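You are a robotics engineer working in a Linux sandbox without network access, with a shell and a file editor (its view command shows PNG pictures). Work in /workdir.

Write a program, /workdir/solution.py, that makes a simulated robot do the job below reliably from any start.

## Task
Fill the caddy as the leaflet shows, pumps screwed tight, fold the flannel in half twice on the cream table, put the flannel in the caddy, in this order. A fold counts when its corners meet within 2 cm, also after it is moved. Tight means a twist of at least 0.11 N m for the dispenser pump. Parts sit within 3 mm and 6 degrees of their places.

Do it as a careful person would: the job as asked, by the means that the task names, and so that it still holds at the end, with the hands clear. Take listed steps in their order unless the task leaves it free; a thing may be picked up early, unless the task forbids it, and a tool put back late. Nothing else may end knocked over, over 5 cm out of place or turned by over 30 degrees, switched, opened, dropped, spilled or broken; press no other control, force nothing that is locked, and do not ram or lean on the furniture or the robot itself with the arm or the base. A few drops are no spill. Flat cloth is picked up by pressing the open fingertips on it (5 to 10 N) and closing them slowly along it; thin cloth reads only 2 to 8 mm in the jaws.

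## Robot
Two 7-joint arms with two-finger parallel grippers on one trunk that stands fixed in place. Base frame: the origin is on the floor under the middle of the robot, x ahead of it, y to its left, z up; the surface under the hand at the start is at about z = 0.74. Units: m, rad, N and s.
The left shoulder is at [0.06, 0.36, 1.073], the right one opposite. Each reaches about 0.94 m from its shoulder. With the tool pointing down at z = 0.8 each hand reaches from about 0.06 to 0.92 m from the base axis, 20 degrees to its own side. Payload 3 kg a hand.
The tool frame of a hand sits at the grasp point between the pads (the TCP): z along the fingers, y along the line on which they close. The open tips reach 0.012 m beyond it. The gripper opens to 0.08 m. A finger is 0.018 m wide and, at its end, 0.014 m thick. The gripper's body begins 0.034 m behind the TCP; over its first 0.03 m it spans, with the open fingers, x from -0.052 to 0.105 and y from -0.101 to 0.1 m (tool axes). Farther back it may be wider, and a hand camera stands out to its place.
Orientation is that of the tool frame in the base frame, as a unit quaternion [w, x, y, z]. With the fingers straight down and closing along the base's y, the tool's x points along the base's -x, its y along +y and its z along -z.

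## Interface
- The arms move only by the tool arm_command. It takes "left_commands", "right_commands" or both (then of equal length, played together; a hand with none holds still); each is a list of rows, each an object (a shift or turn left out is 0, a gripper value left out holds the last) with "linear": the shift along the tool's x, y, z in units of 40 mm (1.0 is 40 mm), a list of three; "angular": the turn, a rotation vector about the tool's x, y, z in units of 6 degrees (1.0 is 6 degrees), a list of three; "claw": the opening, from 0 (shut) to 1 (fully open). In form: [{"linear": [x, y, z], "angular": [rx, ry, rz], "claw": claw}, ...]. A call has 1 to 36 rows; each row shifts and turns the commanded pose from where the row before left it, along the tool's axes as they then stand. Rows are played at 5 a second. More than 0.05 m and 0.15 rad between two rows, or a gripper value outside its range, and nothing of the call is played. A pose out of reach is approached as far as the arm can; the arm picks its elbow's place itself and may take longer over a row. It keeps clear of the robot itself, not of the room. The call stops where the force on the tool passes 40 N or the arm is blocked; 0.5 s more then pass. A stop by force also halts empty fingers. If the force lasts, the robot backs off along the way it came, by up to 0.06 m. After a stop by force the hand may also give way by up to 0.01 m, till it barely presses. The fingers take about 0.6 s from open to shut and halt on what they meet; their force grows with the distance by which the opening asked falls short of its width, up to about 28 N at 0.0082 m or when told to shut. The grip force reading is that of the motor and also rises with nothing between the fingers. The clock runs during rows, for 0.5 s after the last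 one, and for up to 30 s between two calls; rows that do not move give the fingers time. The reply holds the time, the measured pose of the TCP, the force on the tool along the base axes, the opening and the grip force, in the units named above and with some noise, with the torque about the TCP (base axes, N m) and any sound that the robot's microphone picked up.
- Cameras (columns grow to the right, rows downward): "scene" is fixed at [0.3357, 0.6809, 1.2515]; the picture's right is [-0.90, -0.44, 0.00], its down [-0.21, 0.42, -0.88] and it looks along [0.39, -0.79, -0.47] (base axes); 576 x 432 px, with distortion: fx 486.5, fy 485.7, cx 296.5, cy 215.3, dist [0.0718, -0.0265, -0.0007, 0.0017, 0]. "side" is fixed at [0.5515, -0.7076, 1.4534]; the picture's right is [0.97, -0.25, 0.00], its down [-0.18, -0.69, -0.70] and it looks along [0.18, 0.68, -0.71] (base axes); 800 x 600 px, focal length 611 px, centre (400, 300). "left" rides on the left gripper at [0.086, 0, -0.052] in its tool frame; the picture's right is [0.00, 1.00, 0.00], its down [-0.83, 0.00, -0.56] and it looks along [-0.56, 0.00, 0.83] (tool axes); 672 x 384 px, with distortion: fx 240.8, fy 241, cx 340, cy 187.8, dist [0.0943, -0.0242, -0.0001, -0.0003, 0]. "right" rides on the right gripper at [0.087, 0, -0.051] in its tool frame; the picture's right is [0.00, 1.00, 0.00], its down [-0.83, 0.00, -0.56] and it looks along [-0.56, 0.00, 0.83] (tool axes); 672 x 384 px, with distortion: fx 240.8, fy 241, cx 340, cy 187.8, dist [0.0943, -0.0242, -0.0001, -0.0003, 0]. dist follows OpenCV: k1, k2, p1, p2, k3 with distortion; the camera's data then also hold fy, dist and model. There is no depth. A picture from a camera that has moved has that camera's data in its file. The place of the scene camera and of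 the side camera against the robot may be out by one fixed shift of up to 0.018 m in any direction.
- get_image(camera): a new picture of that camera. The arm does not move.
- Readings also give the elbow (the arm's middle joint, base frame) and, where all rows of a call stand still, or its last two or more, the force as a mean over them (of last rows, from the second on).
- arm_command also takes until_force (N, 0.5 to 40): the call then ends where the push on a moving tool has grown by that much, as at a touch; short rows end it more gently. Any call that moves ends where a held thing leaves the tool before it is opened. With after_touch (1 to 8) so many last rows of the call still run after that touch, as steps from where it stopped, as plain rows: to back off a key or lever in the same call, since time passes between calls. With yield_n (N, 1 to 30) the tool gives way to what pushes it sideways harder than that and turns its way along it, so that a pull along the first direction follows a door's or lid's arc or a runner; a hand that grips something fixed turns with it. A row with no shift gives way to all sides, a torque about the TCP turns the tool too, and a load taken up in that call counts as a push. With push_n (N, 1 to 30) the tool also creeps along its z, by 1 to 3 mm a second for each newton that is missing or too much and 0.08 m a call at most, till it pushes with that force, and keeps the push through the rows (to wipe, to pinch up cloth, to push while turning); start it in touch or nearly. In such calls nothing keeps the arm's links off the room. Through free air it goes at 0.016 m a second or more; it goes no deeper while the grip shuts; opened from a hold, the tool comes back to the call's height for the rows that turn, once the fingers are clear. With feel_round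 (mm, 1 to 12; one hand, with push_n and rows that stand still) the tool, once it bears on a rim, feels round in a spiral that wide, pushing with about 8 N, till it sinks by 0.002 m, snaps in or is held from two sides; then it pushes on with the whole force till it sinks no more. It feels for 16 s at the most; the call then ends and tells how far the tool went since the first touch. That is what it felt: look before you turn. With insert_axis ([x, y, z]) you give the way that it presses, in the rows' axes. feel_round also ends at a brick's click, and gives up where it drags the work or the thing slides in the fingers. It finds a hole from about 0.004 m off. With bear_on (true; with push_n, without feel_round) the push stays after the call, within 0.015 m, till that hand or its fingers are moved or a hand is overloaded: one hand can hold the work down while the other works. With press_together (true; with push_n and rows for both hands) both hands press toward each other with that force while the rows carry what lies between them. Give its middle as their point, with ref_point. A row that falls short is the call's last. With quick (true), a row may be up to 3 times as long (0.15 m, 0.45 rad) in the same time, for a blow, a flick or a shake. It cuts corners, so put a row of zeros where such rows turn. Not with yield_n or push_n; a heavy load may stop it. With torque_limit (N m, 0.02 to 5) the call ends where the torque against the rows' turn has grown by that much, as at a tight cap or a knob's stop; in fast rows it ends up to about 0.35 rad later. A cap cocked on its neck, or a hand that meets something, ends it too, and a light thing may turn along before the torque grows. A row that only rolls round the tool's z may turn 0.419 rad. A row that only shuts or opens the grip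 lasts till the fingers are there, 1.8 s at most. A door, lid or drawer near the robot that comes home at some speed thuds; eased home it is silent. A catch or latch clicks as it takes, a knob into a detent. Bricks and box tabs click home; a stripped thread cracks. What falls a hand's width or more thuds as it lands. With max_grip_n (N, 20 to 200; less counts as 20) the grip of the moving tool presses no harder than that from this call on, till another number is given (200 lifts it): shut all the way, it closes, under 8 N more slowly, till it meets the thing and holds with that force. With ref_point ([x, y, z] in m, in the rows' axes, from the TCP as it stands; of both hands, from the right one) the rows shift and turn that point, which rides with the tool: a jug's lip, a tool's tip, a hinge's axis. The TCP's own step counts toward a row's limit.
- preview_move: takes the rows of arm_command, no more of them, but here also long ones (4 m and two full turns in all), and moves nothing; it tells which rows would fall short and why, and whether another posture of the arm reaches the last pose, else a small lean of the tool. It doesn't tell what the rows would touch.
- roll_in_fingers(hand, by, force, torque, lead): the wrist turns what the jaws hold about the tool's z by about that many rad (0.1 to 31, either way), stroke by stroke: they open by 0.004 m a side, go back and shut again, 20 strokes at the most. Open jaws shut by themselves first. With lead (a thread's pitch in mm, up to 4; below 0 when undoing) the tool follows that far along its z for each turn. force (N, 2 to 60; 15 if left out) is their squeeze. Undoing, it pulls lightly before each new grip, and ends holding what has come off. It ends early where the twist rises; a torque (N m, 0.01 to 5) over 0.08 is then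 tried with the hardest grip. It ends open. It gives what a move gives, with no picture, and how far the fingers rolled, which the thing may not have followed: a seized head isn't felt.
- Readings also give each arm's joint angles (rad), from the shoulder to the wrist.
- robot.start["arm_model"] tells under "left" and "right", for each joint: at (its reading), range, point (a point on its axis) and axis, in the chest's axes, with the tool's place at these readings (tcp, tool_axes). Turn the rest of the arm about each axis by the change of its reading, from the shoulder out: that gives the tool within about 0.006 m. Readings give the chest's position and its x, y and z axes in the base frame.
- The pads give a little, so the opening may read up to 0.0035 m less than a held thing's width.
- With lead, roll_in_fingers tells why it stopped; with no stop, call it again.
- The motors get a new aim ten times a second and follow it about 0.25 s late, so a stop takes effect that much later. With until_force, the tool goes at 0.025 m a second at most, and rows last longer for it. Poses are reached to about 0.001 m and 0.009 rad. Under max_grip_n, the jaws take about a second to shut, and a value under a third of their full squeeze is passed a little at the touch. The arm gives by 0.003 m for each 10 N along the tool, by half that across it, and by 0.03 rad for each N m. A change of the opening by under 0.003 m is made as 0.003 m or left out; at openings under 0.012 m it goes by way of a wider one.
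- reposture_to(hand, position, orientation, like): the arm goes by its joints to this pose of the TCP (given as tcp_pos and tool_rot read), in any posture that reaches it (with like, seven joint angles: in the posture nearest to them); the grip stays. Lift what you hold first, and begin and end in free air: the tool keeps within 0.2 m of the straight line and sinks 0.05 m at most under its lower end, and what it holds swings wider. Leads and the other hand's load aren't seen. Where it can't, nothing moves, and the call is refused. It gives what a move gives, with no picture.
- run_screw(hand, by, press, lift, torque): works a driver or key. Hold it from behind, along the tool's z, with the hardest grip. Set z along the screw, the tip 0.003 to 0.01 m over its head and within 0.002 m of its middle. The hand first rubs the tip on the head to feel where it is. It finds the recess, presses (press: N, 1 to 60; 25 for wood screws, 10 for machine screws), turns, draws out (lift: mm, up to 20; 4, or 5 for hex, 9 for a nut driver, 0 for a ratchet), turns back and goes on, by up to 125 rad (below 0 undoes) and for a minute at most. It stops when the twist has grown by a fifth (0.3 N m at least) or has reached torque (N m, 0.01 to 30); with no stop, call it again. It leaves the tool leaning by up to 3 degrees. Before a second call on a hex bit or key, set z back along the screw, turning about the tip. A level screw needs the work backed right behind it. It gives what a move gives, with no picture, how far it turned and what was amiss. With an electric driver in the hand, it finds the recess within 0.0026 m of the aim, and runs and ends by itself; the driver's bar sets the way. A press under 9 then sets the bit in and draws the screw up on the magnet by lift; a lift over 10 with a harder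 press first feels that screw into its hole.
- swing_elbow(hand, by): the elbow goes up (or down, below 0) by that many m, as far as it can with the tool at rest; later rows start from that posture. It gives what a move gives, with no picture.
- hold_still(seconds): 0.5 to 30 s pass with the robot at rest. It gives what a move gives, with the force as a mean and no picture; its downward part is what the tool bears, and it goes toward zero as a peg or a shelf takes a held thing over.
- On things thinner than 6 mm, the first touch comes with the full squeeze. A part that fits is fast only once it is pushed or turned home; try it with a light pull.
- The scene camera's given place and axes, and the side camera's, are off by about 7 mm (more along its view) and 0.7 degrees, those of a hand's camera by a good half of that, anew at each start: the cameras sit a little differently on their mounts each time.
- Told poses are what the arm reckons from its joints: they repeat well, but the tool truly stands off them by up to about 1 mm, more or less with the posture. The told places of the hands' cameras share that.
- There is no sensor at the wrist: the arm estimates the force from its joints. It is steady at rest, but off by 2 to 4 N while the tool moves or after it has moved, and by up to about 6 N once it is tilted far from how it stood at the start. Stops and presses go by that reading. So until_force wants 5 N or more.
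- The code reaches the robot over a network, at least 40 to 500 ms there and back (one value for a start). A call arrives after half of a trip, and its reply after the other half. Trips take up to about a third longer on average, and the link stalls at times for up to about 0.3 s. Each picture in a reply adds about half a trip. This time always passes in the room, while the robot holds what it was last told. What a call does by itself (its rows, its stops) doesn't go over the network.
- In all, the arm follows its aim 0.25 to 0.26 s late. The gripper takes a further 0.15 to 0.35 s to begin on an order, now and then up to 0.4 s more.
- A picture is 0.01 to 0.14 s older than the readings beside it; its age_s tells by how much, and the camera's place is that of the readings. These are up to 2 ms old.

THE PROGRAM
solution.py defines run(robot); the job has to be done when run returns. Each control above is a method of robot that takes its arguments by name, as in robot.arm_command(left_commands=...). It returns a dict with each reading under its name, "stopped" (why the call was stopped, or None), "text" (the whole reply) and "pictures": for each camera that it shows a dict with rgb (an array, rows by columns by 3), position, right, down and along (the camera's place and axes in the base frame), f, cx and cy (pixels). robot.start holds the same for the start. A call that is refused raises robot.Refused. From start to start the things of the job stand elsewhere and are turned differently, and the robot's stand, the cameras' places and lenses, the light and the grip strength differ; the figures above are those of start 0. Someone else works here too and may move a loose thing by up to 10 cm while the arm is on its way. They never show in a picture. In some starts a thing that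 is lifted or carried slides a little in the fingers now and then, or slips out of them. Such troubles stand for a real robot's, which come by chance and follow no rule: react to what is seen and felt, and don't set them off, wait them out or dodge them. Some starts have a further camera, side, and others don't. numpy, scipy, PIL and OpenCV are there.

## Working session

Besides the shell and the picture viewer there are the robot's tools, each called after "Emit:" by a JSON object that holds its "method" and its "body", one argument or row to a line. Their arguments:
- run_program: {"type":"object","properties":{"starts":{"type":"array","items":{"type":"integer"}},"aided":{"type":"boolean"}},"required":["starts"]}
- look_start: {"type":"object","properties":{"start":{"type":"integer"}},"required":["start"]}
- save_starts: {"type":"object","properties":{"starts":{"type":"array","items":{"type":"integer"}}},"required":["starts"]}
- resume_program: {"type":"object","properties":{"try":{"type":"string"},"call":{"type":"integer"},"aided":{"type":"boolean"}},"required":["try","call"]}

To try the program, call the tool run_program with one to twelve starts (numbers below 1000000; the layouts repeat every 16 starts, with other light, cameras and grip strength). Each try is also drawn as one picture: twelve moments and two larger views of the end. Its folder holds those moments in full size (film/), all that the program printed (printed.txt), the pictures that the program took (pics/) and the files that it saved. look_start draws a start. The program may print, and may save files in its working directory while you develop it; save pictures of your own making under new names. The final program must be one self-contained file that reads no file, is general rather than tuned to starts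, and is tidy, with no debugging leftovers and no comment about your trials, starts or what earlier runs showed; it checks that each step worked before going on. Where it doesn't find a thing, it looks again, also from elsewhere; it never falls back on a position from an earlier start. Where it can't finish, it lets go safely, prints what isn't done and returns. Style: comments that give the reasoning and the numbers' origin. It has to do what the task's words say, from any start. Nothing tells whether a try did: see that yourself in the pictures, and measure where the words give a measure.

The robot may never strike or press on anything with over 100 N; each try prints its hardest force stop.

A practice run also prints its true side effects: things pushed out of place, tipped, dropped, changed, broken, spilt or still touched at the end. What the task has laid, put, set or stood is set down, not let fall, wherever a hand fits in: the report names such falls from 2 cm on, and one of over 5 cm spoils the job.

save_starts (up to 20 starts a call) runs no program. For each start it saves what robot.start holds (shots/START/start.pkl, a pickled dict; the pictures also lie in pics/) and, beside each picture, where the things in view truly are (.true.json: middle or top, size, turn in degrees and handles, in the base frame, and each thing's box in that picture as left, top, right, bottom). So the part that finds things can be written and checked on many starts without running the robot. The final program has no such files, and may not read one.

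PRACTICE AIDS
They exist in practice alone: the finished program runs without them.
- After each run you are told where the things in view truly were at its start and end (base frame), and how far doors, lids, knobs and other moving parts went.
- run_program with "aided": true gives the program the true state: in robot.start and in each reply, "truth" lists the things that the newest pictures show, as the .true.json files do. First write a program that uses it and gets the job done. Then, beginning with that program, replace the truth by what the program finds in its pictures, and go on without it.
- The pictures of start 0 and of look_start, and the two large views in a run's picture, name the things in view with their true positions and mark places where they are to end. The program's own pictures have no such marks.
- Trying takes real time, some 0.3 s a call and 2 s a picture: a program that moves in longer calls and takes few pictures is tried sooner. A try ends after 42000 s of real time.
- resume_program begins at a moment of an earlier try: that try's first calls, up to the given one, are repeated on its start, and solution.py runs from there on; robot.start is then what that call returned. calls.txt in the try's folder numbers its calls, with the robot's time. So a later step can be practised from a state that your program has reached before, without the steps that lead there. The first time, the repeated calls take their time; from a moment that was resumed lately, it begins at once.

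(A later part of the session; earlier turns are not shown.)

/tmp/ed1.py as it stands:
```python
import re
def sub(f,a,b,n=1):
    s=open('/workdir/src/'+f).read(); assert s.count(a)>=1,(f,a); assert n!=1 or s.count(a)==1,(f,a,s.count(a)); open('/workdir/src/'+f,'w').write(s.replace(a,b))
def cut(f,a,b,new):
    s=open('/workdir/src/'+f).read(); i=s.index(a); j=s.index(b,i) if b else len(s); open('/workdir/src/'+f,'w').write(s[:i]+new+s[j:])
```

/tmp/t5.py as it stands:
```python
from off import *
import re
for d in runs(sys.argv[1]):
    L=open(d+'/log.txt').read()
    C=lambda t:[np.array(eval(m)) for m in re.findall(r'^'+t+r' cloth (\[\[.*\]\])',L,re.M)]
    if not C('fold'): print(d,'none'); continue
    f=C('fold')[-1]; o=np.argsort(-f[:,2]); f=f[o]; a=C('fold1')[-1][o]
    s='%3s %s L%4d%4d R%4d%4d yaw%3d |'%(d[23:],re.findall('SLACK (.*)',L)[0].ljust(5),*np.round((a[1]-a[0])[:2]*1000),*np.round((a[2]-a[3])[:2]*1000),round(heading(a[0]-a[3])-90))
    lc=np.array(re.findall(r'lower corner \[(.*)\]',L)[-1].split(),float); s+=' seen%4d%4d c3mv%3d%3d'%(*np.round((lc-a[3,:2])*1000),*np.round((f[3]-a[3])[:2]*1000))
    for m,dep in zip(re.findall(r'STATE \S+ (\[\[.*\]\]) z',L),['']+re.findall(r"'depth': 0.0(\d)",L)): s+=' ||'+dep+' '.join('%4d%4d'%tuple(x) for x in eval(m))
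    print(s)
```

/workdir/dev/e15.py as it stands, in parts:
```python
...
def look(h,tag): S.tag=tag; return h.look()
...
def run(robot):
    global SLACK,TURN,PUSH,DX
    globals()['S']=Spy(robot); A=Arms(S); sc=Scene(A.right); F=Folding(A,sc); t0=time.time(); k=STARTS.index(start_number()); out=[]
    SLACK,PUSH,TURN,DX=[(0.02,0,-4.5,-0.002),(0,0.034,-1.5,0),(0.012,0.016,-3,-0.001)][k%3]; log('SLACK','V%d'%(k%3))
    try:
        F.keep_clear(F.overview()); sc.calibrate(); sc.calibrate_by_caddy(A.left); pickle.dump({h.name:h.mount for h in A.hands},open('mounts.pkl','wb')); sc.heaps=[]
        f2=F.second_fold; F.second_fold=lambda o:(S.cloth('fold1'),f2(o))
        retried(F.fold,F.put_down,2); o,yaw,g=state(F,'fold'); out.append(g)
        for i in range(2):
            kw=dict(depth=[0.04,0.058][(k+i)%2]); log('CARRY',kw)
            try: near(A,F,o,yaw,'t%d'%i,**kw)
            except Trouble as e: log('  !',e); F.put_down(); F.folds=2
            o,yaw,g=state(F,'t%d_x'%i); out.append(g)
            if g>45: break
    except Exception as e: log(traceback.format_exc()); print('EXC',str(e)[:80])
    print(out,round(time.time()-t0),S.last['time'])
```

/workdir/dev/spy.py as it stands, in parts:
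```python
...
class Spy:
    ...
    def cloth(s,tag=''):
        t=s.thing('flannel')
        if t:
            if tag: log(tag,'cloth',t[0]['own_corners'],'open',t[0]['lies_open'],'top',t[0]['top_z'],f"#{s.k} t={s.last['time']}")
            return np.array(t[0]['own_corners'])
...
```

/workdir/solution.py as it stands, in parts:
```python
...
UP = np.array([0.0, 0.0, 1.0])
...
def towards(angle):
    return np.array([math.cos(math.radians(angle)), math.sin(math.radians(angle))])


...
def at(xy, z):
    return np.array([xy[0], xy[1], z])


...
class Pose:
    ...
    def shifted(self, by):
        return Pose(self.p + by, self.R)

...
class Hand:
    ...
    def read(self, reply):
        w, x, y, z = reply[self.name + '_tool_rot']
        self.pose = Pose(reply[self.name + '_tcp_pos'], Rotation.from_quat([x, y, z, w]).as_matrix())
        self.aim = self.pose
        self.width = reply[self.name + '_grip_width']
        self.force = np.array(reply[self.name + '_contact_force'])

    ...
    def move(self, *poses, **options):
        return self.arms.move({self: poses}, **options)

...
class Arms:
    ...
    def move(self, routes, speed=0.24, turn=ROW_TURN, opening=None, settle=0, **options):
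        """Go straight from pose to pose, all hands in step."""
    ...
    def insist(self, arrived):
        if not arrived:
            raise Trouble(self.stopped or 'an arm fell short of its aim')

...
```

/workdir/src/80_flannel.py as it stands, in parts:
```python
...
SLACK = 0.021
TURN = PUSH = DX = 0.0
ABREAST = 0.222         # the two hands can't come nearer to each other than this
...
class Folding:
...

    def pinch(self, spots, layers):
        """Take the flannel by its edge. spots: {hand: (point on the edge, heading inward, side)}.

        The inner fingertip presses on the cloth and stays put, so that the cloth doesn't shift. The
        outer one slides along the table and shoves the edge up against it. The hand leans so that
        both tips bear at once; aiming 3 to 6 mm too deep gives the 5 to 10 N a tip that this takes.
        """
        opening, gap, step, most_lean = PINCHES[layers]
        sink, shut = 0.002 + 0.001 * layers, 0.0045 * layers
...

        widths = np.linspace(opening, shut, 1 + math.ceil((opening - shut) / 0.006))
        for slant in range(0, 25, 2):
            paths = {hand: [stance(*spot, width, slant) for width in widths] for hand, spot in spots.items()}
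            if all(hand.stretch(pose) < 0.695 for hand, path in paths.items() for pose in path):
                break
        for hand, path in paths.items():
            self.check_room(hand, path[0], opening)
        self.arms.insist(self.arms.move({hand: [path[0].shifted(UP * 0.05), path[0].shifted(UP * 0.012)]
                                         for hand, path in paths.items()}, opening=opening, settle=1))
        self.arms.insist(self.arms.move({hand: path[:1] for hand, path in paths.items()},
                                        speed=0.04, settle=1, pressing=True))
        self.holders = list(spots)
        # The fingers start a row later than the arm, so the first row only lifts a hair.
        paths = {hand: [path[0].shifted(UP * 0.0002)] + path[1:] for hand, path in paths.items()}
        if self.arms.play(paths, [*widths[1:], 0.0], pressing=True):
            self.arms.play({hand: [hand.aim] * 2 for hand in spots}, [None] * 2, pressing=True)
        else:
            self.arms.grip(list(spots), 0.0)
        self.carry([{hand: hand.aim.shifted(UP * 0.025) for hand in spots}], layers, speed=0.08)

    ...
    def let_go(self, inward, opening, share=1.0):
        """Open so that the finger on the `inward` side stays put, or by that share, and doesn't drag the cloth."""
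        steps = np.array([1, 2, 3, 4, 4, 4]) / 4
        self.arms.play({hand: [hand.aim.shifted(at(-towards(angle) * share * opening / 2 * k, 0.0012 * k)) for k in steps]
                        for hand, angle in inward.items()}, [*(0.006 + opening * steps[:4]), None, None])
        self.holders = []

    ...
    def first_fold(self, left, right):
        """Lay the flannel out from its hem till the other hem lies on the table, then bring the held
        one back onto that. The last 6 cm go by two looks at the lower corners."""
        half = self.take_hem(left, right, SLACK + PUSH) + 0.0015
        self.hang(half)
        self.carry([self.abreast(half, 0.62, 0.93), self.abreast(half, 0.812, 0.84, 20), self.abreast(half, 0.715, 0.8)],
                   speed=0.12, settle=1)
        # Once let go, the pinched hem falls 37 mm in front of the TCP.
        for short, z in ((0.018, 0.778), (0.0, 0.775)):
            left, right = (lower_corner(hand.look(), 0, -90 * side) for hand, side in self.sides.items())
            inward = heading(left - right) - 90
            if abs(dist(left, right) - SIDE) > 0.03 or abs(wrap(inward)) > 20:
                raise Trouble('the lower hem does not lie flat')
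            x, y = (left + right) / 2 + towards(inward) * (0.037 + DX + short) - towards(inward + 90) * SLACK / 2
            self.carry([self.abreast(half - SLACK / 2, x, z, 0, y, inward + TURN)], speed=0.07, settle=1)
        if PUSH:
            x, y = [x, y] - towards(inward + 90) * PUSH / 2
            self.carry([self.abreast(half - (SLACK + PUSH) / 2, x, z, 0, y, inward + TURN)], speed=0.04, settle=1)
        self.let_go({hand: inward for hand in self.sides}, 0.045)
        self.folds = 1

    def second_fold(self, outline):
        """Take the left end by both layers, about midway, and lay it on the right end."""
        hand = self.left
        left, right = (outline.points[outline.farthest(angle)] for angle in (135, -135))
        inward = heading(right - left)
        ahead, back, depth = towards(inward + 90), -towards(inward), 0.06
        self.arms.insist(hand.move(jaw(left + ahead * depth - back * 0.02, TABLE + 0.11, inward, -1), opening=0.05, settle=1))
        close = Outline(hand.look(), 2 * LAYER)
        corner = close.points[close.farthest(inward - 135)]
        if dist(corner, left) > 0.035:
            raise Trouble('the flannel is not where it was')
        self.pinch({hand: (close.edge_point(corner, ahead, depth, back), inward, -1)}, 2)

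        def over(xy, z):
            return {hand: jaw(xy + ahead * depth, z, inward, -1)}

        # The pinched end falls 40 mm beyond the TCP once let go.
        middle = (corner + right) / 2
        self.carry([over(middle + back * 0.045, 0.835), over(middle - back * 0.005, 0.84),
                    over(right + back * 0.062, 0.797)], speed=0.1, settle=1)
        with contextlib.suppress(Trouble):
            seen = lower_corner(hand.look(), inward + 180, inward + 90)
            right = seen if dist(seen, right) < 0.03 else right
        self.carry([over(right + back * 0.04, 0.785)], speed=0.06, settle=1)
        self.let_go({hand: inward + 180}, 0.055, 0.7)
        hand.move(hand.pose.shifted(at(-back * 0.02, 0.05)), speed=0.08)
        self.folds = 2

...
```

```bash
cd /workdir; cat > /tmp/e.py <<'EOF'
exec(open('/tmp/ed1.py').read())
f='80_flannel.py'
cut(f,"        if PUSH:","        self.let_go({hand: inward for hand in self.sides}, 0.045)","")
sub(f,"SLACK + PUSH)","SLACK)")
sub(f,"towards(inward + 90) * SLACK / 2\n","towards(inward + 90) * (SLACK / 2 + OFF)\n")
sub(f,"TURN = PUSH = DX = 0.0","TURN = OFF = DX = DRAG = 0.0")
sub(f,"def pinch(self, spots, layers):","def pinch(self, spots, layers, drag=0.0):")
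cut(f,"        self.arms.insist(self.arms.move({hand: [path[0].shifted(UP * 0.05)","        self.holders = list(spots)",'''        firsts = {hand: paths[hand][0].shifted(at(towards(inward) * -drag, 0.0)) for hand, (_, inward, _) in spots.items()}
        self.arms.insist(self.arms.move({hand: [first.shifted(UP * 0.05), first.shifted(UP * 0.012)]
                                         for hand, first in firsts.items()}, opening=opening, settle=1))
        self.arms.insist(self.arms.move({hand: [first] for hand, first in firsts.items()}, speed=0.04, settle=1, pressing=True))
        if drag:
            self.arms.insist(self.arms.move({hand: path[:1] for hand, path in paths.items()}, speed=0.03, settle=1, pressing=True))
            S.tag='drag'; self.left.look(); S.cloth('dragged')
''')
sub(f,"inward, -1)}, 2)","inward, -1)}, 2, DRAG)")
s=open('/workdir/dev/e15.py').read()
s=s.replace("global SLACK,TURN,PUSH,DX\n","global SLACK,TURN,OFF,DX,DRAG\n").replace("SLACK,PUSH,TURN,DX=[(0.02,0,-4.5,-0.002),(0,0.034,-1.5,0),(0.012,0.016,-3,-0.001)][k%3]","SLACK,OFF,TURN,DX,DRAG=[(0.012,0.004,-3.5,0,0),(0.01,0.002,-2.5,0,0.012),(0,0,-0.5,0,0.022)][k//4]").replace("'V%d'%(k%3)","'V%d'%(k//4)")
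open('/workdir/dev/e15.py','w').write(s)
EOF
python3 /tmp/e.py; cat src/[0-9]*.py dev/spy.py dev/e15.py > solution.py; grep -n "k//4" solution.py; cat dev/simcloth.py | head -30
```

```text
2110:    SLACK,OFF,TURN,DX,DRAG=[(0.012,0.004,-3.5,0,0),(0.01,0.002,-2.5,0,0.012),(0,0,-0.5,0,0.022)][k//4]; log('SLACK','V%d'%(k//4))
from sim import *
import off
d='/workdir/runs/011_start%s/'%sys.argv[1]; M=pickle.load(open(d+'mounts.pkl','rb'))
seq=iter('heap heap heap brought a0hl a0hr spread0 bhl bhr halfl halfr nearl nearr fold1 chl arc2 fold2 fold2 dhr end'.split())
def look(h):
    t=next(seq); s=load(d+f'shot_{t}.pkl',M[h.name]); assert s.raw['cam']==h.name,t
    print(t,'pose diff',(h.pose.p-s.hand.p)*1000,round(h.pose.angle_to(s.hand),1)); return s
Hand.look=look
k=int(sys.argv[1])%16; st=Stub(k); A=st.A=Arms(st); sc=st.sc=Scene(A.right); st.sliding=True; st.w=0.007
sc.caddy.pose=layout(k)[0]; sc.lotion.pose=sc.caddy.pose@Pose.standing(POCKET_X,POCKET_Y,0,FLOOR); sc.load=[sc.lotion]
F=Folding(A,sc); F.keep_clear(F.overview()); print(sc.room(np.array([[0.77,0.28,0.76]])),sc.room(np.array([[0.77,0.0,0.76]])))
F.fold(); F.lay_in_tray(); F.check_in_tray(); print(st.notes,st.s['time'])
```

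```bash
cd /workdir; ./py dev/simcloth.py 0 | tail -2 | cut -c1-100
```

```text
end pose diff [-21.6   -6.05  31.92] 6.7
[('FAR', array([0.66, 0.08, 0.77]), 0.578, 119), ('FAR', array([0.66, 0.05, 0.77]), 0.592, 124), ('F
```

Emit:
{"method": "run_program", "body": {
  "starts": [0,4,5,16,20,21,32,36,37,48,52,53],
  "aided": true
}}

```text
start 0: the program ran to its end; ended at 207 s after 114 calls; force stops 0; side effects: none; picture: runs/027_start0/film.png
truly, at the start (base frame, m): caddy middle [0.823, -0.261, 0.755], turned -95.0 degrees; hand wash bottle middle [0.597, -0.214, 0.789], turned -89.0 degrees; hand lotion bottle middle [0.65, -0.313, 0.789], turned -86.0 degrees; soap bar middle [0.634, -0.119, 0.771], turned -3.0 degrees; dispenser pump middle [0.641, -0.386, 0.805], turned -90.0 degrees; dispenser pump middle [0.641, -0.446, 0.805], turned -90.0 degrees; flannel middle [0.765, 0.273, 0.761], its own corners [[0.864, 0.297, 0.744], [0.808, 0.173, 0.743], [0.818, 0.22, 0.769], [0.692, 0.39, 0.743]], 31% lying open; cream table top [0.915, -0.02, 0.74], turned -90.0 degrees; caddy top [0.82, -0.292, 0.746], turned -95.0 degrees; pump holder middle [0.648, -0.416, 0.777], turned -90.0 degrees
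truly, at the end (base frame, m): caddy middle [0.823, -0.261, 0.755], turned -95.0 degrees; hand wash bottle middle [0.597, -0.214, 0.789], turned -89.0 degrees; hand lotion bottle middle [0.65, -0.313, 0.789], turned -86.0 degrees; soap bar middle [0.634, -0.119, 0.771], turned -3.0 degrees; dispenser pump middle [0.641, -0.386, 0.805], turned -90.0 degrees; dispenser pump middle [0.641, -0.446, 0.805], turned -90.0 degrees; flannel middle [0.68, 0.083, 0.752], its own corners [[0.605, 0.029, 0.755], [0.618, 0.011, 0.751], [0.621, 0.018, 0.746], [0.615, 0.023, 0.743]], 28% lying open; cream table top [0.915, -0.02, 0.74], turned -90.0 degrees; caddy top [0.82, -0.292, 0.746], turned -95.0 degrees; pump holder middle [0.648, -0.416, 0.777], turned -90.0 degrees
[21, 20, 22] 1621 206.8

start 4: the program ran to its end; ended at 202 s after 115 calls; force stops 0; side effects: none; picture: runs/027_start4/film.png
truly, at the start (base frame, m): caddy middle [0.851, -0.329, 0.755], turned -92.0 degrees; hand wash bottle middle [0.633, -0.181, 0.789], turned -79.0 degrees; hand lotion bottle middle [0.636, -0.295, 0.789], turned -102.0 degrees; soap bar middle [0.705, -0.157, 0.771], turned 8.0 degrees; dispenser pump middle [0.639, -0.427, 0.805], turned -108.0 degrees; dispenser pump middle [0.62, -0.484, 0.805], turned -108.0 degrees; flannel middle [0.765, 0.273, 0.761], its own corners [[0.864, 0.296, 0.744], [0.808, 0.173, 0.743], [0.818, 0.22, 0.769], [0.692, 0.39, 0.743]], 31% lying open; cream table top [0.915, -0.02, 0.74], turned -90.0 degrees; caddy top [0.85, -0.36, 0.746], turned -92.0 degrees; pump holder middle [0.636, -0.457, 0.777], turned -108.0 degrees
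truly, at the end (base frame, m): caddy middle [0.851, -0.329, 0.755], turned -92.0 degrees; hand wash bottle middle [0.633, -0.181, 0.789], turned -79.0 degrees; hand lotion bottle middle [0.636, -0.295, 0.789], turned -102.0 degrees; soap bar middle [0.705, -0.157, 0.771], turned 8.0 degrees; dispenser pump middle [0.639, -0.427, 0.805], turned -108.0 degrees; dispenser pump middle [0.62, -0.484, 0.805], turned -108.0 degrees; flannel middle [0.678, 0.078, 0.752], its own corners [[0.61, 0.029, 0.765], [0.603, 0.02, 0.754], [0.606, 0.02, 0.747], [0.601, 0.027, 0.743]], 26% lying open; cream table top [0.915, -0.02, 0.74], turned -90.0 degrees; caddy top [0.85, -0.36, 0.746], turned -92.0 degrees; pump holder middle [0.636, -0.457, 0.777], turned -108.0 degrees
[13, 9, 11] 1482 202.1

start 5: the program ran to its end; ended at 238 s after 114 calls; force stops 0; side effects: none; picture: runs/027_start5/film.png
truly, at the start (base frame, m): caddy middle [0.816, -0.211, 0.755], turned -87.0 degrees; hand wash bottle middle [0.613, -0.192, 0.789], turned -92.0 degrees; hand lotion bottle middle [0.647, -0.305, 0.789], turned -75.0 degrees; soap bar middle [0.597, -0.13, 0.771], turned 3.0 degrees; dispenser pump middle [0.677, -0.401, 0.805], turned -122.0 degrees; dispenser pump middle [0.645, -0.451, 0.805], turned -122.0 degrees; flannel middle [0.765, 0.273, 0.761], its own corners [[0.864, 0.296, 0.744], [0.808, 0.173, 0.743], [0.818, 0.22, 0.769], [0.692, 0.39, 0.743]], 31% lying open; cream table top [0.915, -0.02, 0.74], turned -90.0 degrees; caddy top [0.818, -0.242, 0.746], turned -87.0 degrees; pump holder middle [0.667, -0.43, 0.777], turned -122.0 degrees
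truly, at the end (base frame, m): caddy middle [0.816, -0.211, 0.755], turned -87.0 degrees; hand wash bottle middle [0.613, -0.192, 0.789], turned -92.0 degrees; hand lotion bottle middle [0.647, -0.305, 0.789], turned -75.0 degrees; soap bar middle [0.597, -0.13, 0.771], turned 3.0 degrees; dispenser pump middle [0.677, -0.401, 0.805], turned -122.0 degrees; dispenser pump middle [0.645, -0.451, 0.805], turned -122.0 degrees; flannel middle [0.676, 0.078, 0.754], its own corners [[0.609, 0.024, 0.77], [0.612, 0.013, 0.755], [0.609, 0.018, 0.743], [0.621, 0.019, 0.743]], 26% lying open; cream table top [0.915, -0.02, 0.74], turned -90.0 degrees; caddy top [0.818, -0.242, 0.746], turned -87.0 degrees; pump holder middle [0.667, -0.43, 0.777], turned -122.0 degrees
[9, 16, 13] 1860 238.3

start 16: the program ran to its end; ended at 245 s after 115 calls; force stops 0; side effects: none; picture: runs/027_start16/film.png
truly, at the start (base frame, m): caddy middle [0.823, -0.261, 0.755], turned -95.0 degrees; hand wash bottle middle [0.597, -0.214, 0.789], turned -89.0 degrees; hand lotion bottle middle [0.65, -0.313, 0.789], turned -86.0 degrees; soap bar middle [0.634, -0.119, 0.771], turned -3.0 degrees; dispenser pump middle [0.64, -0.386, 0.805], turned -90.0 degrees; dispenser pump middle [0.641, -0.446, 0.805], turned -90.0 degrees; flannel middle [0.765, 0.273, 0.761], its own corners [[0.864, 0.296, 0.744], [0.808, 0.173, 0.743], [0.818, 0.22, 0.769], [0.692, 0.39, 0.743]], 31% lying open; cream table top [0.915, -0.02, 0.74], turned -90.0 degrees; caddy top [0.82, -0.292, 0.746], turned -95.0 degrees; pump holder middle [0.648, -0.416, 0.777], turned -90.0 degrees
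truly, at the end (base frame, m): caddy middle [0.823, -0.261, 0.755], turned -95.0 degrees; hand wash bottle middle [0.597, -0.214, 0.789], turned -89.0 degrees; hand lotion bottle middle [0.65, -0.313, 0.789], turned -86.0 degrees; soap bar middle [0.634, -0.119, 0.771], turned -3.0 degrees; dispenser pump middle [0.64, -0.386, 0.805], turned -90.0 degrees; dispenser pump middle [0.641, -0.446, 0.805], turned -90.0 degrees; flannel middle [0.69, 0.079, 0.752], its own corners [[0.618, 0.026, 0.757], [0.628, 0.008, 0.757], [0.626, 0.014, 0.751], [0.62, 0.026, 0.744]], 27% lying open; cream table top [0.915, -0.02, 0.74], turned -90.0 degrees; caddy top [0.82, -0.292, 0.746], turned -95.0 degrees; pump holder middle [0.648, -0.416, 0.777], turned -90.0 degrees
[17, 25, 21] 1789 244.6

start 20: the program ran to its end; ended at 238 s after 117 calls; force stops 0; side effects: none; picture: runs/027_start20/film.png
truly, at the start (base frame, m): caddy middle [0.851, -0.329, 0.755], turned -92.0 degrees; hand wash bottle middle [0.633, -0.181, 0.789], turned -79.0 degrees; hand lotion bottle middle [0.636, -0.295, 0.789], turned -102.0 degrees; soap bar middle [0.705, -0.157, 0.771], turned 8.0 degrees; dispenser pump middle [0.639, -0.427, 0.805], turned -108.0 degrees; dispenser pump middle [0.62, -0.484, 0.805], turned -108.0 degrees; flannel middle [0.765, 0.273, 0.761], its own corners [[0.864, 0.296, 0.744], [0.808, 0.173, 0.743], [0.818, 0.22, 0.769], [0.692, 0.39, 0.743]], 31% lying open; cream table top [0.915, -0.02, 0.74], turned -90.0 degrees; caddy top [0.85, -0.36, 0.746], turned -92.0 degrees; pump holder middle [0.636, -0.457, 0.777], turned -108.0 degrees
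truly, at the end (base frame, m): caddy middle [0.851, -0.329, 0.755], turned -92.0 degrees; hand wash bottle middle [0.633, -0.181, 0.789], turned -79.0 degrees; hand lotion bottle middle [0.636, -0.295, 0.789], turned -102.0 degrees; soap bar middle [0.705, -0.157, 0.771], turned 8.0 degrees; dispenser pump middle [0.639, -0.427, 0.805], turned -108.0 degrees; dispenser pump middle [0.62, -0.484, 0.805], turned -108.0 degrees; flannel middle [0.68, 0.075, 0.752], its own corners [[0.606, 0.031, 0.755], [0.621, 0.006, 0.754], [0.621, 0.006, 0.749], [0.618, 0.005, 0.743]], 27% lying open; cream table top [0.915, -0.02, 0.74], turned -90.0 degrees; caddy top [0.85, -0.36, 0.746], turned -92.0 degrees; pump holder middle [0.636, -0.457, 0.777], turned -108.0 degrees
[24, 23, 29] 1816 237.9

start 21: the program ran to its end; ended at 219 s after 116 calls; force stops 0; side effects: none; picture: runs/027_start21/film.png
truly, at the start (base frame, m): caddy middle [0.816, -0.211, 0.755], turned -87.0 degrees; hand wash bottle middle [0.613, -0.192, 0.789], turned -92.0 degrees; hand lotion bottle middle [0.647, -0.305, 0.789], turned -75.0 degrees; soap bar middle [0.597, -0.13, 0.771], turned 3.0 degrees; dispenser pump middle [0.677, -0.401, 0.805], turned -122.0 degrees; dispenser pump middle [0.645, -0.451, 0.805], turned -122.0 degrees; flannel middle [0.765, 0.273, 0.761], its own corners [[0.864, 0.296, 0.744], [0.808, 0.173, 0.743], [0.818, 0.22, 0.769], [0.692, 0.39, 0.743]], 31% lying open; cream table top [0.915, -0.02, 0.74], turned -90.0 degrees; caddy top [0.818, -0.242, 0.746], turned -87.0 degrees; pump holder middle [0.667, -0.43, 0.777], turned -122.0 degrees
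truly, at the end (base frame, m): caddy middle [0.816, -0.211, 0.755], turned -87.0 degrees; hand wash bottle middle [0.613, -0.192, 0.789], turned -92.0 degrees; hand lotion bottle middle [0.647, -0.305, 0.789], turned -75.0 degrees; soap bar middle [0.597, -0.13, 0.771], turned 3.0 degrees; dispenser pump middle [0.677, -0.401, 0.805], turned -122.0 degrees; dispenser pump middle [0.645, -0.451, 0.805], turned -122.0 degrees; flannel middle [0.676, 0.075, 0.753], its own corners [[0.602, 0.038, 0.757], [0.608, 0.017, 0.755], [0.607, 0.011, 0.748], [0.6, 0.015, 0.743]], 27% lying open; cream table top [0.915, -0.02, 0.74], turned -90.0 degrees; caddy top [0.818, -0.242, 0.746], turned -87.0 degrees; pump holder middle [0.667, -0.43, 0.777], turned -122.0 degrees
[24, 28, 27] 1622 218.5

start 32: the program ran to its end; ended at 233 s after 116 calls; force stops 0; side effects: none; picture: runs/027_start32/film.png
truly, at the start (base frame, m): caddy middle [0.823, -0.261, 0.755], turned -95.0 degrees; hand wash bottle middle [0.597, -0.214, 0.789], turned -89.0 degrees; hand lotion bottle middle [0.65, -0.313, 0.789], turned -86.0 degrees; soap bar middle [0.634, -0.119, 0.771], turned -3.0 degrees; dispenser pump middle [0.64, -0.386, 0.805], turned -90.0 degrees; dispenser pump middle [0.641, -0.446, 0.805], turned -90.0 degrees; flannel middle [0.765, 0.273, 0.761], its own corners [[0.864, 0.296, 0.744], [0.808, 0.173, 0.743], [0.818, 0.22, 0.769], [0.692, 0.39, 0.743]], 31% lying open; cream table top [0.915, -0.02, 0.74], turned -90.0 degrees; caddy top [0.82, -0.292, 0.746], turned -95.0 degrees; pump holder middle [0.648, -0.416, 0.777], turned -90.0 degrees
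truly, at the end (base frame, m): caddy middle [0.823, -0.261, 0.755], turned -95.0 degrees; hand wash bottle middle [0.597, -0.214, 0.789], turned -89.0 degrees; hand lotion bottle middle [0.65, -0.313, 0.789], turned -86.0 degrees; soap bar middle [0.634, -0.119, 0.771], turned -3.0 degrees; dispenser pump middle [0.64, -0.386, 0.805], turned -90.0 degrees; dispenser pump middle [0.641, -0.446, 0.805], turned -90.0 degrees; flannel middle [0.681, 0.081, 0.752], its own corners [[0.608, 0.037, 0.755], [0.621, 0.01, 0.753], [0.621, 0.012, 0.747], [0.616, 0.015, 0.743]], 28% lying open; cream table top [0.915, -0.02, 0.74], turned -90.0 degrees; caddy top [0.82, -0.292, 0.746], turned -95.0 degrees; pump holder middle [0.648, -0.416, 0.777], turned -90.0 degrees
[27, 28, 30] 1806 233.2

start 36: the program ran to its end; ended at 230 s after 116 calls; force stops 0; side effects: none; picture: runs/027_start36/film.png
truly, at the start (base frame, m): caddy middle [0.851, -0.329, 0.755], turned -92.0 degrees; hand wash bottle middle [0.633, -0.181, 0.789], turned -79.0 degrees; hand lotion bottle middle [0.636, -0.295, 0.789], turned -102.0 degrees; soap bar middle [0.705, -0.157, 0.771], turned 8.0 degrees; dispenser pump middle [0.639, -0.427, 0.805], turned -108.0 degrees; dispenser pump middle [0.62, -0.484, 0.805], turned -108.0 degrees; flannel middle [0.765, 0.273, 0.761], its own corners [[0.864, 0.296, 0.744], [0.808, 0.173, 0.743], [0.818, 0.22, 0.769], [0.692, 0.39, 0.743]], 31% lying open; cream table top [0.915, -0.02, 0.74], turned -90.0 degrees; caddy top [0.85, -0.36, 0.746], turned -92.0 degrees; pump holder middle [0.636, -0.457, 0.777], turned -108.0 degrees
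truly, at the end (base frame, m): caddy middle [0.851, -0.329, 0.755], turned -92.0 degrees; hand wash bottle middle [0.633, -0.181, 0.789], turned -79.0 degrees; hand lotion bottle middle [0.636, -0.295, 0.789], turned -102.0 degrees; soap bar middle [0.705, -0.157, 0.771], turned 8.0 degrees; dispenser pump middle [0.639, -0.427, 0.805], turned -108.0 degrees; dispenser pump middle [0.62, -0.484, 0.805], turned -108.0 degrees; flannel middle [0.681, 0.079, 0.753], its own corners [[0.626, 0.02, 0.77], [0.606, 0.025, 0.749], [0.618, 0.013, 0.747], [0.609, 0.019, 0.743]], 26% lying open; cream table top [0.915, -0.02, 0.74], turned -90.0 degrees; caddy top [0.85, -0.36, 0.746], turned -92.0 degrees; pump holder middle [0.636, -0.457, 0.777], turned -108.0 degrees
[21, 17, 21] 1765 229.8

start 37: the program ran to its end; ended at 214 s after 116 calls; force stops 0; side effects: none; picture: runs/027_start37/film.png
truly, at the start (base frame, m): caddy middle [0.816, -0.211, 0.755], turned -87.0 degrees; hand wash bottle middle [0.613, -0.192, 0.789], turned -92.0 degrees; hand lotion bottle middle [0.647, -0.305, 0.789], turned -75.0 degrees; soap bar middle [0.597, -0.13, 0.771], turned 3.0 degrees; dispenser pump middle [0.677, -0.401, 0.805], turned -122.0 degrees; dispenser pump middle [0.645, -0.451, 0.805], turned -122.0 degrees; flannel middle [0.765, 0.273, 0.761], its own corners [[0.864, 0.296, 0.744], [0.808, 0.173, 0.743], [0.818, 0.22, 0.769], [0.692, 0.39, 0.743]], 31% lying open; cream table top [0.915, -0.02, 0.74], turned -90.0 degrees; caddy top [0.818, -0.242, 0.746], turned -87.0 degrees; pump holder middle [0.667, -0.43, 0.777], turned -122.0 degrees
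truly, at the end (base frame, m): caddy middle [0.816, -0.211, 0.755], turned -87.0 degrees; hand wash bottle middle [0.613, -0.192, 0.789], turned -92.0 degrees; hand lotion bottle middle [0.647, -0.305, 0.789], turned -75.0 degrees; soap bar middle [0.597, -0.13, 0.771], turned 3.0 degrees; dispenser pump middle [0.677, -0.401, 0.805], turned -122.0 degrees; dispenser pump middle [0.645, -0.451, 0.805], turned -122.0 degrees; flannel middle [0.673, 0.079, 0.753], its own corners [[0.607, 0.038, 0.765], [0.609, 0.014, 0.752], [0.608, 0.003, 0.744], [0.619, 0.0, 0.743]], 27% lying open; cream table top [0.915, -0.02, 0.74], turned -90.0 degrees; caddy top [0.818, -0.242, 0.746], turned -87.0 degrees; pump holder middle [0.667, -0.43, 0.777], turned -122.0 degrees
[28, 29, 40] 1705 214.2

start 48: the program ran to its end; ended at 234 s after 116 calls; force stops 0; side effects: none; picture: runs/027_start48/film.png
truly, at the start (base frame, m): caddy middle [0.823, -0.261, 0.755], turned -95.0 degrees; hand wash bottle middle [0.597, -0.214, 0.789], turned -89.0 degrees; hand lotion bottle middle [0.65, -0.313, 0.789], turned -86.0 degrees; soap bar middle [0.634, -0.119, 0.771], turned -3.0 degrees; dispenser pump middle [0.64, -0.386, 0.805], turned -90.0 degrees; dispenser pump middle [0.641, -0.446, 0.805], turned -90.0 degrees; flannel middle [0.765, 0.273, 0.761], its own corners [[0.864, 0.296, 0.744], [0.808, 0.173, 0.743], [0.818, 0.22, 0.769], [0.692, 0.39, 0.743]], 31% lying open; cream table top [0.915, -0.02, 0.74], turned -90.0 degrees; caddy top [0.82, -0.292, 0.746], turned -95.0 degrees; pump holder middle [0.648, -0.416, 0.777], turned -90.0 degrees
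truly, at the end (base frame, m): caddy middle [0.823, -0.261, 0.755], turned -95.0 degrees; hand wash bottle middle [0.597, -0.214, 0.789], turned -89.0 degrees; hand lotion bottle middle [0.65, -0.313, 0.789], turned -86.0 degrees; soap bar middle [0.634, -0.119, 0.771], turned -3.0 degrees; dispenser pump middle [0.64, -0.386, 0.805], turned -90.0 degrees; dispenser pump middle [0.641, -0.446, 0.805], turned -90.0 degrees; flannel middle [0.679, 0.081, 0.753], its own corners [[0.613, 0.043, 0.765], [0.608, 0.025, 0.754], [0.61, 0.015, 0.748], [0.607, 0.018, 0.743]], 26% lying open; cream table top [0.915, -0.02, 0.74], turned -90.0 degrees; caddy top [0.82, -0.292, 0.746], turned -95.0 degrees; pump holder middle [0.648, -0.416, 0.777], turned -90.0 degrees
[27, 27, 28] 1794 234.1

start 52: the program ran to its end; ended at 203 s after 116 calls; force stops 0; side effects: none; picture: runs/027_start52/film.png
truly, at the start (base frame, m): caddy middle [0.851, -0.329, 0.755], turned -92.0 degrees; hand wash bottle middle [0.633, -0.181, 0.789], turned -79.0 degrees; hand lotion bottle middle [0.636, -0.295, 0.789], turned -102.0 degrees; soap bar middle [0.705, -0.157, 0.771], turned 8.0 degrees; dispenser pump middle [0.639, -0.427, 0.805], turned -108.0 degrees; dispenser pump middle [0.62, -0.484, 0.805], turned -108.0 degrees; flannel middle [0.765, 0.273, 0.761], its own corners [[0.864, 0.296, 0.744], [0.808, 0.173, 0.743], [0.818, 0.22, 0.769], [0.692, 0.39, 0.743]], 31% lying open; cream table top [0.915, -0.02, 0.74], turned -90.0 degrees; caddy top [0.85, -0.36, 0.746], turned -92.0 degrees; pump holder middle [0.636, -0.457, 0.777], turned -108.0 degrees
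truly, at the end (base frame, m): caddy middle [0.851, -0.329, 0.755], turned -92.0 degrees; hand wash bottle middle [0.633, -0.181, 0.789], turned -79.0 degrees; hand lotion bottle middle [0.636, -0.295, 0.789], turned -102.0 degrees; soap bar middle [0.705, -0.157, 0.771], turned 8.0 degrees; dispenser pump middle [0.639, -0.427, 0.805], turned -108.0 degrees; dispenser pump middle [0.62, -0.484, 0.805], turned -108.0 degrees; flannel middle [0.674, 0.083, 0.755], its own corners [[0.626, 0.03, 0.77], [0.626, 0.015, 0.756], [0.626, -0.003, 0.747], [0.612, 0.003, 0.744]], 26% lying open; cream table top [0.915, -0.02, 0.74], turned -90.0 degrees; caddy top [0.85, -0.36, 0.746], turned -92.0 degrees; pump holder middle [0.636, -0.457, 0.777], turned -108.0 degrees
[37, 41, 33] 1638 203.4

start 53: the program ran to its end; ended at 259 s after 117 calls; force stops 0; side effects: none; picture: runs/027_start53/film.png
truly, at the start (base frame, m): caddy middle [0.816, -0.211, 0.755], turned -87.0 degrees; hand wash bottle middle [0.613, -0.192, 0.789], turned -92.0 degrees; hand lotion bottle middle [0.647, -0.305, 0.789], turned -75.0 degrees; soap bar middle [0.597, -0.13, 0.771], turned 3.0 degrees; dispenser pump middle [0.677, -0.401, 0.805], turned -122.0 degrees; dispenser pump middle [0.645, -0.451, 0.805], turned -122.0 degrees; flannel middle [0.765, 0.273, 0.761], its own corners [[0.864, 0.296, 0.744], [0.808, 0.173, 0.743], [0.818, 0.22, 0.769], [0.692, 0.39, 0.743]], 31% lying open; cream table top [0.915, -0.02, 0.74], turned -90.0 degrees; caddy top [0.818, -0.242, 0.746], turned -87.0 degrees; pump holder middle [0.667, -0.43, 0.777], turned -122.0 degrees
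truly, at the end (base frame, m): caddy middle [0.816, -0.211, 0.755], turned -87.0 degrees; hand wash bottle middle [0.613, -0.192, 0.789], turned -92.0 degrees; hand lotion bottle middle [0.647, -0.305, 0.789], turned -75.0 degrees; soap bar middle [0.597, -0.13, 0.771], turned 3.0 degrees; dispenser pump middle [0.677, -0.401, 0.805], turned -122.0 degrees; dispenser pump middle [0.645, -0.451, 0.805], turned -122.0 degrees; flannel middle [0.683, 0.078, 0.752], its own corners [[0.613, 0.046, 0.767], [0.606, 0.025, 0.757], [0.606, 0.019, 0.748], [0.607, 0.027, 0.743]], 27% lying open; cream table top [0.915, -0.02, 0.74], turned -90.0 degrees; caddy top [0.818, -0.242, 0.746], turned -87.0 degrees; pump holder middle [0.667, -0.43, 0.777], turned -122.0 degrees
[35, 25, 28] 2017 259.0
```

```bash
cd /workdir; ./py /tmp/t5.py 027; grep -h -B0 "^dragged\|^fold1" runs/027_start{20,21,37,48,52,53}/log.txt | cut -c1-130
```

```text
  0 V0    L   6 -17 R  11  -5 yaw -1 | seen   0   0 c3mv -1  7 ||   2  -5    9 -19   10  -6 ||4 -10   2    1 -14    2  -4 ||5 -10   5    4 -12    6  -5
  4 V0    L  -1 -18 R   9  -8 yaw -1 | seen  -1   4 c3mv -1  6 ||   3  -2    5 -12    7  -9 ||5   2   1   -2  -6    5  -7 ||4   8   4    3  -7    6  -6
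  5 V0    L  -1 -18 R   7  -5 yaw -2 | seen  -1   6 c3mv -1  5 ||   2   0    3  -8    6  -6 ||4  13  -6   10 -13    7  -6 ||5 -12   4   -8  -7  -12  -2
 16 V0    L   5 -16 R  10  -5 yaw -3 | seen   0   7 c3mv -1  9 ||   1   2    8 -13    8  -6 ||5  -9   0    8 -19   10 -12 ||4  -2   0    9 -17    7 -11
 20 V1    L   5 -11 R   5  -1 yaw -2 | seen   1  -3 c3mv  0  0 ||  -2  20   10   0    4  -1 ||4  -6  20    6   0    4  -1 ||5 -14  25    3   1    3   1
 21 V1    L   4 -13 R   4  -3 yaw -1 | seen   0  -1 c3mv  0 -1 ||  -7  19    8  -1    3  -3 ||5 -12  21   -1   2    2  -3 ||4  -2  23    8   3    8  -3
 32 V1    L   3 -11 R   1  -2 yaw  0 | seen  -2  -3 c3mv -1  0 ||  -8  22    6  -2    0  -3 ||4  -7  20    8  -3    7  -2 ||5  -9  22    5  -5    5  -3
 36 V1    L   2 -11 R   1  -2 yaw -1 | seen  -1  -2 c3mv -1 -2 ||  13  15    1  -1    0  -2 ||5   4   6   -9   3    6  -6 ||4  17   3   -4   6   10  -5
 37 V2    L  -9  -3 R  -3   1 yaw  0 | seen  -1  -6 c3mv  1-12 ||   6  26   -1   9   -3   0 ||4   1  29   -2  11   -3   1 ||5 -13  38  -10  14  -11   3
 48 V2    L  -1  -1 R  -4   3 yaw -1 | seen   0  -9 c3mv  0 -4 ||  -1  27   -2  11   -4   2 ||5   1  26    0  10    0  -1 ||4   3  26    0   7    3  -3
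 52 V2    L  -5  -3 R   0  -1 yaw -1 | seen  -2  -7 c3mv  0 -5 ||   6  34    1  19   -1  -2 ||4   9  39    8  21   13  -2 ||5  18  25   16  10   13  -8
 53 V2    L  -1  -2 R  -1   2 yaw -1 | seen  -1  -4 c3mv -1 -6 ||  12  32    3   9   -2   1 ||5   2  21    0   3   -3  -3 ||4   2  20   -1  -2    1  -8
fold1 cloth [[0.612, 0.276, 0.743], [0.617, 0.265, 0.751], [0.608, -0.001, 0.75], [0.603, 0.0, 0.744]] open 0.51 top 0.764 #63 t=1
--
dragged cloth [[0.613, 0.27, 0.743], [0.619, 0.258, 0.752], [0.608, -0.001, 0.75], [0.603, 0.0, 0.744]] open 0.51 top 0.765 #69 t=
--
fold1 cloth [[0.615, 0.27, 0.743], [0.619, 0.257, 0.749], [0.616, -0.007, 0.748], [0.612, -0.004, 0.743]] open 0.53 top 0.765 #62 
--
dragged cloth [[0.615, 0.263, 0.743], [0.62, 0.25, 0.749], [0.616, -0.007, 0.748], [0.612, -0.004, 0.743]] open 0.51 top 0.766 #68
--
fold1 cloth [[0.613, 0.272, 0.743], [0.604, 0.269, 0.748], [0.608, -0.004, 0.748], [0.611, -0.005, 0.743]] open 0.51 top 0.766 #62
--
dragged cloth [[0.616, 0.256, 0.743], [0.608, 0.253, 0.749], [0.608, -0.004, 0.748], [0.611, -0.005, 0.743]] open 0.5 top 0.768 #6
--
fold1 cloth [[0.617, 0.279, 0.743], [0.616, 0.278, 0.749], [0.608, 0.006, 0.748], [0.612, 0.003, 0.743]] open 0.52 top 0.764 #62 t
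--
dragged cloth [[0.619, 0.264, 0.743], [0.619, 0.262, 0.749], [0.609, 0.005, 0.748], [0.612, 0.003, 0.743]] open 0.49 top 0.764 #68
--
fold1 cloth [[0.616, 0.271, 0.743], [0.611, 0.268, 0.749], [0.612, -0.004, 0.75], [0.612, -0.003, 0.744]] open 0.52 top 0.763 #62 
--
dragged cloth [[0.617, 0.252, 0.743], [0.613, 0.25, 0.75], [0.612, -0.007, 0.75], [0.612, -0.006, 0.744]] open 0.49 top 0.769 #68 
--
fold1 cloth [[0.615, 0.273, 0.743], [0.614, 0.271, 0.749], [0.607, -0.001, 0.749], [0.608, -0.003, 0.743]] open 0.52 top 0.765 #63
--
dragged cloth [[0.619, 0.257, 0.743], [0.618, 0.255, 0.749], [0.607, -0.002, 0.749], [0.608, -0.003, 0.743]] open 0.49 top 0.766 #
```

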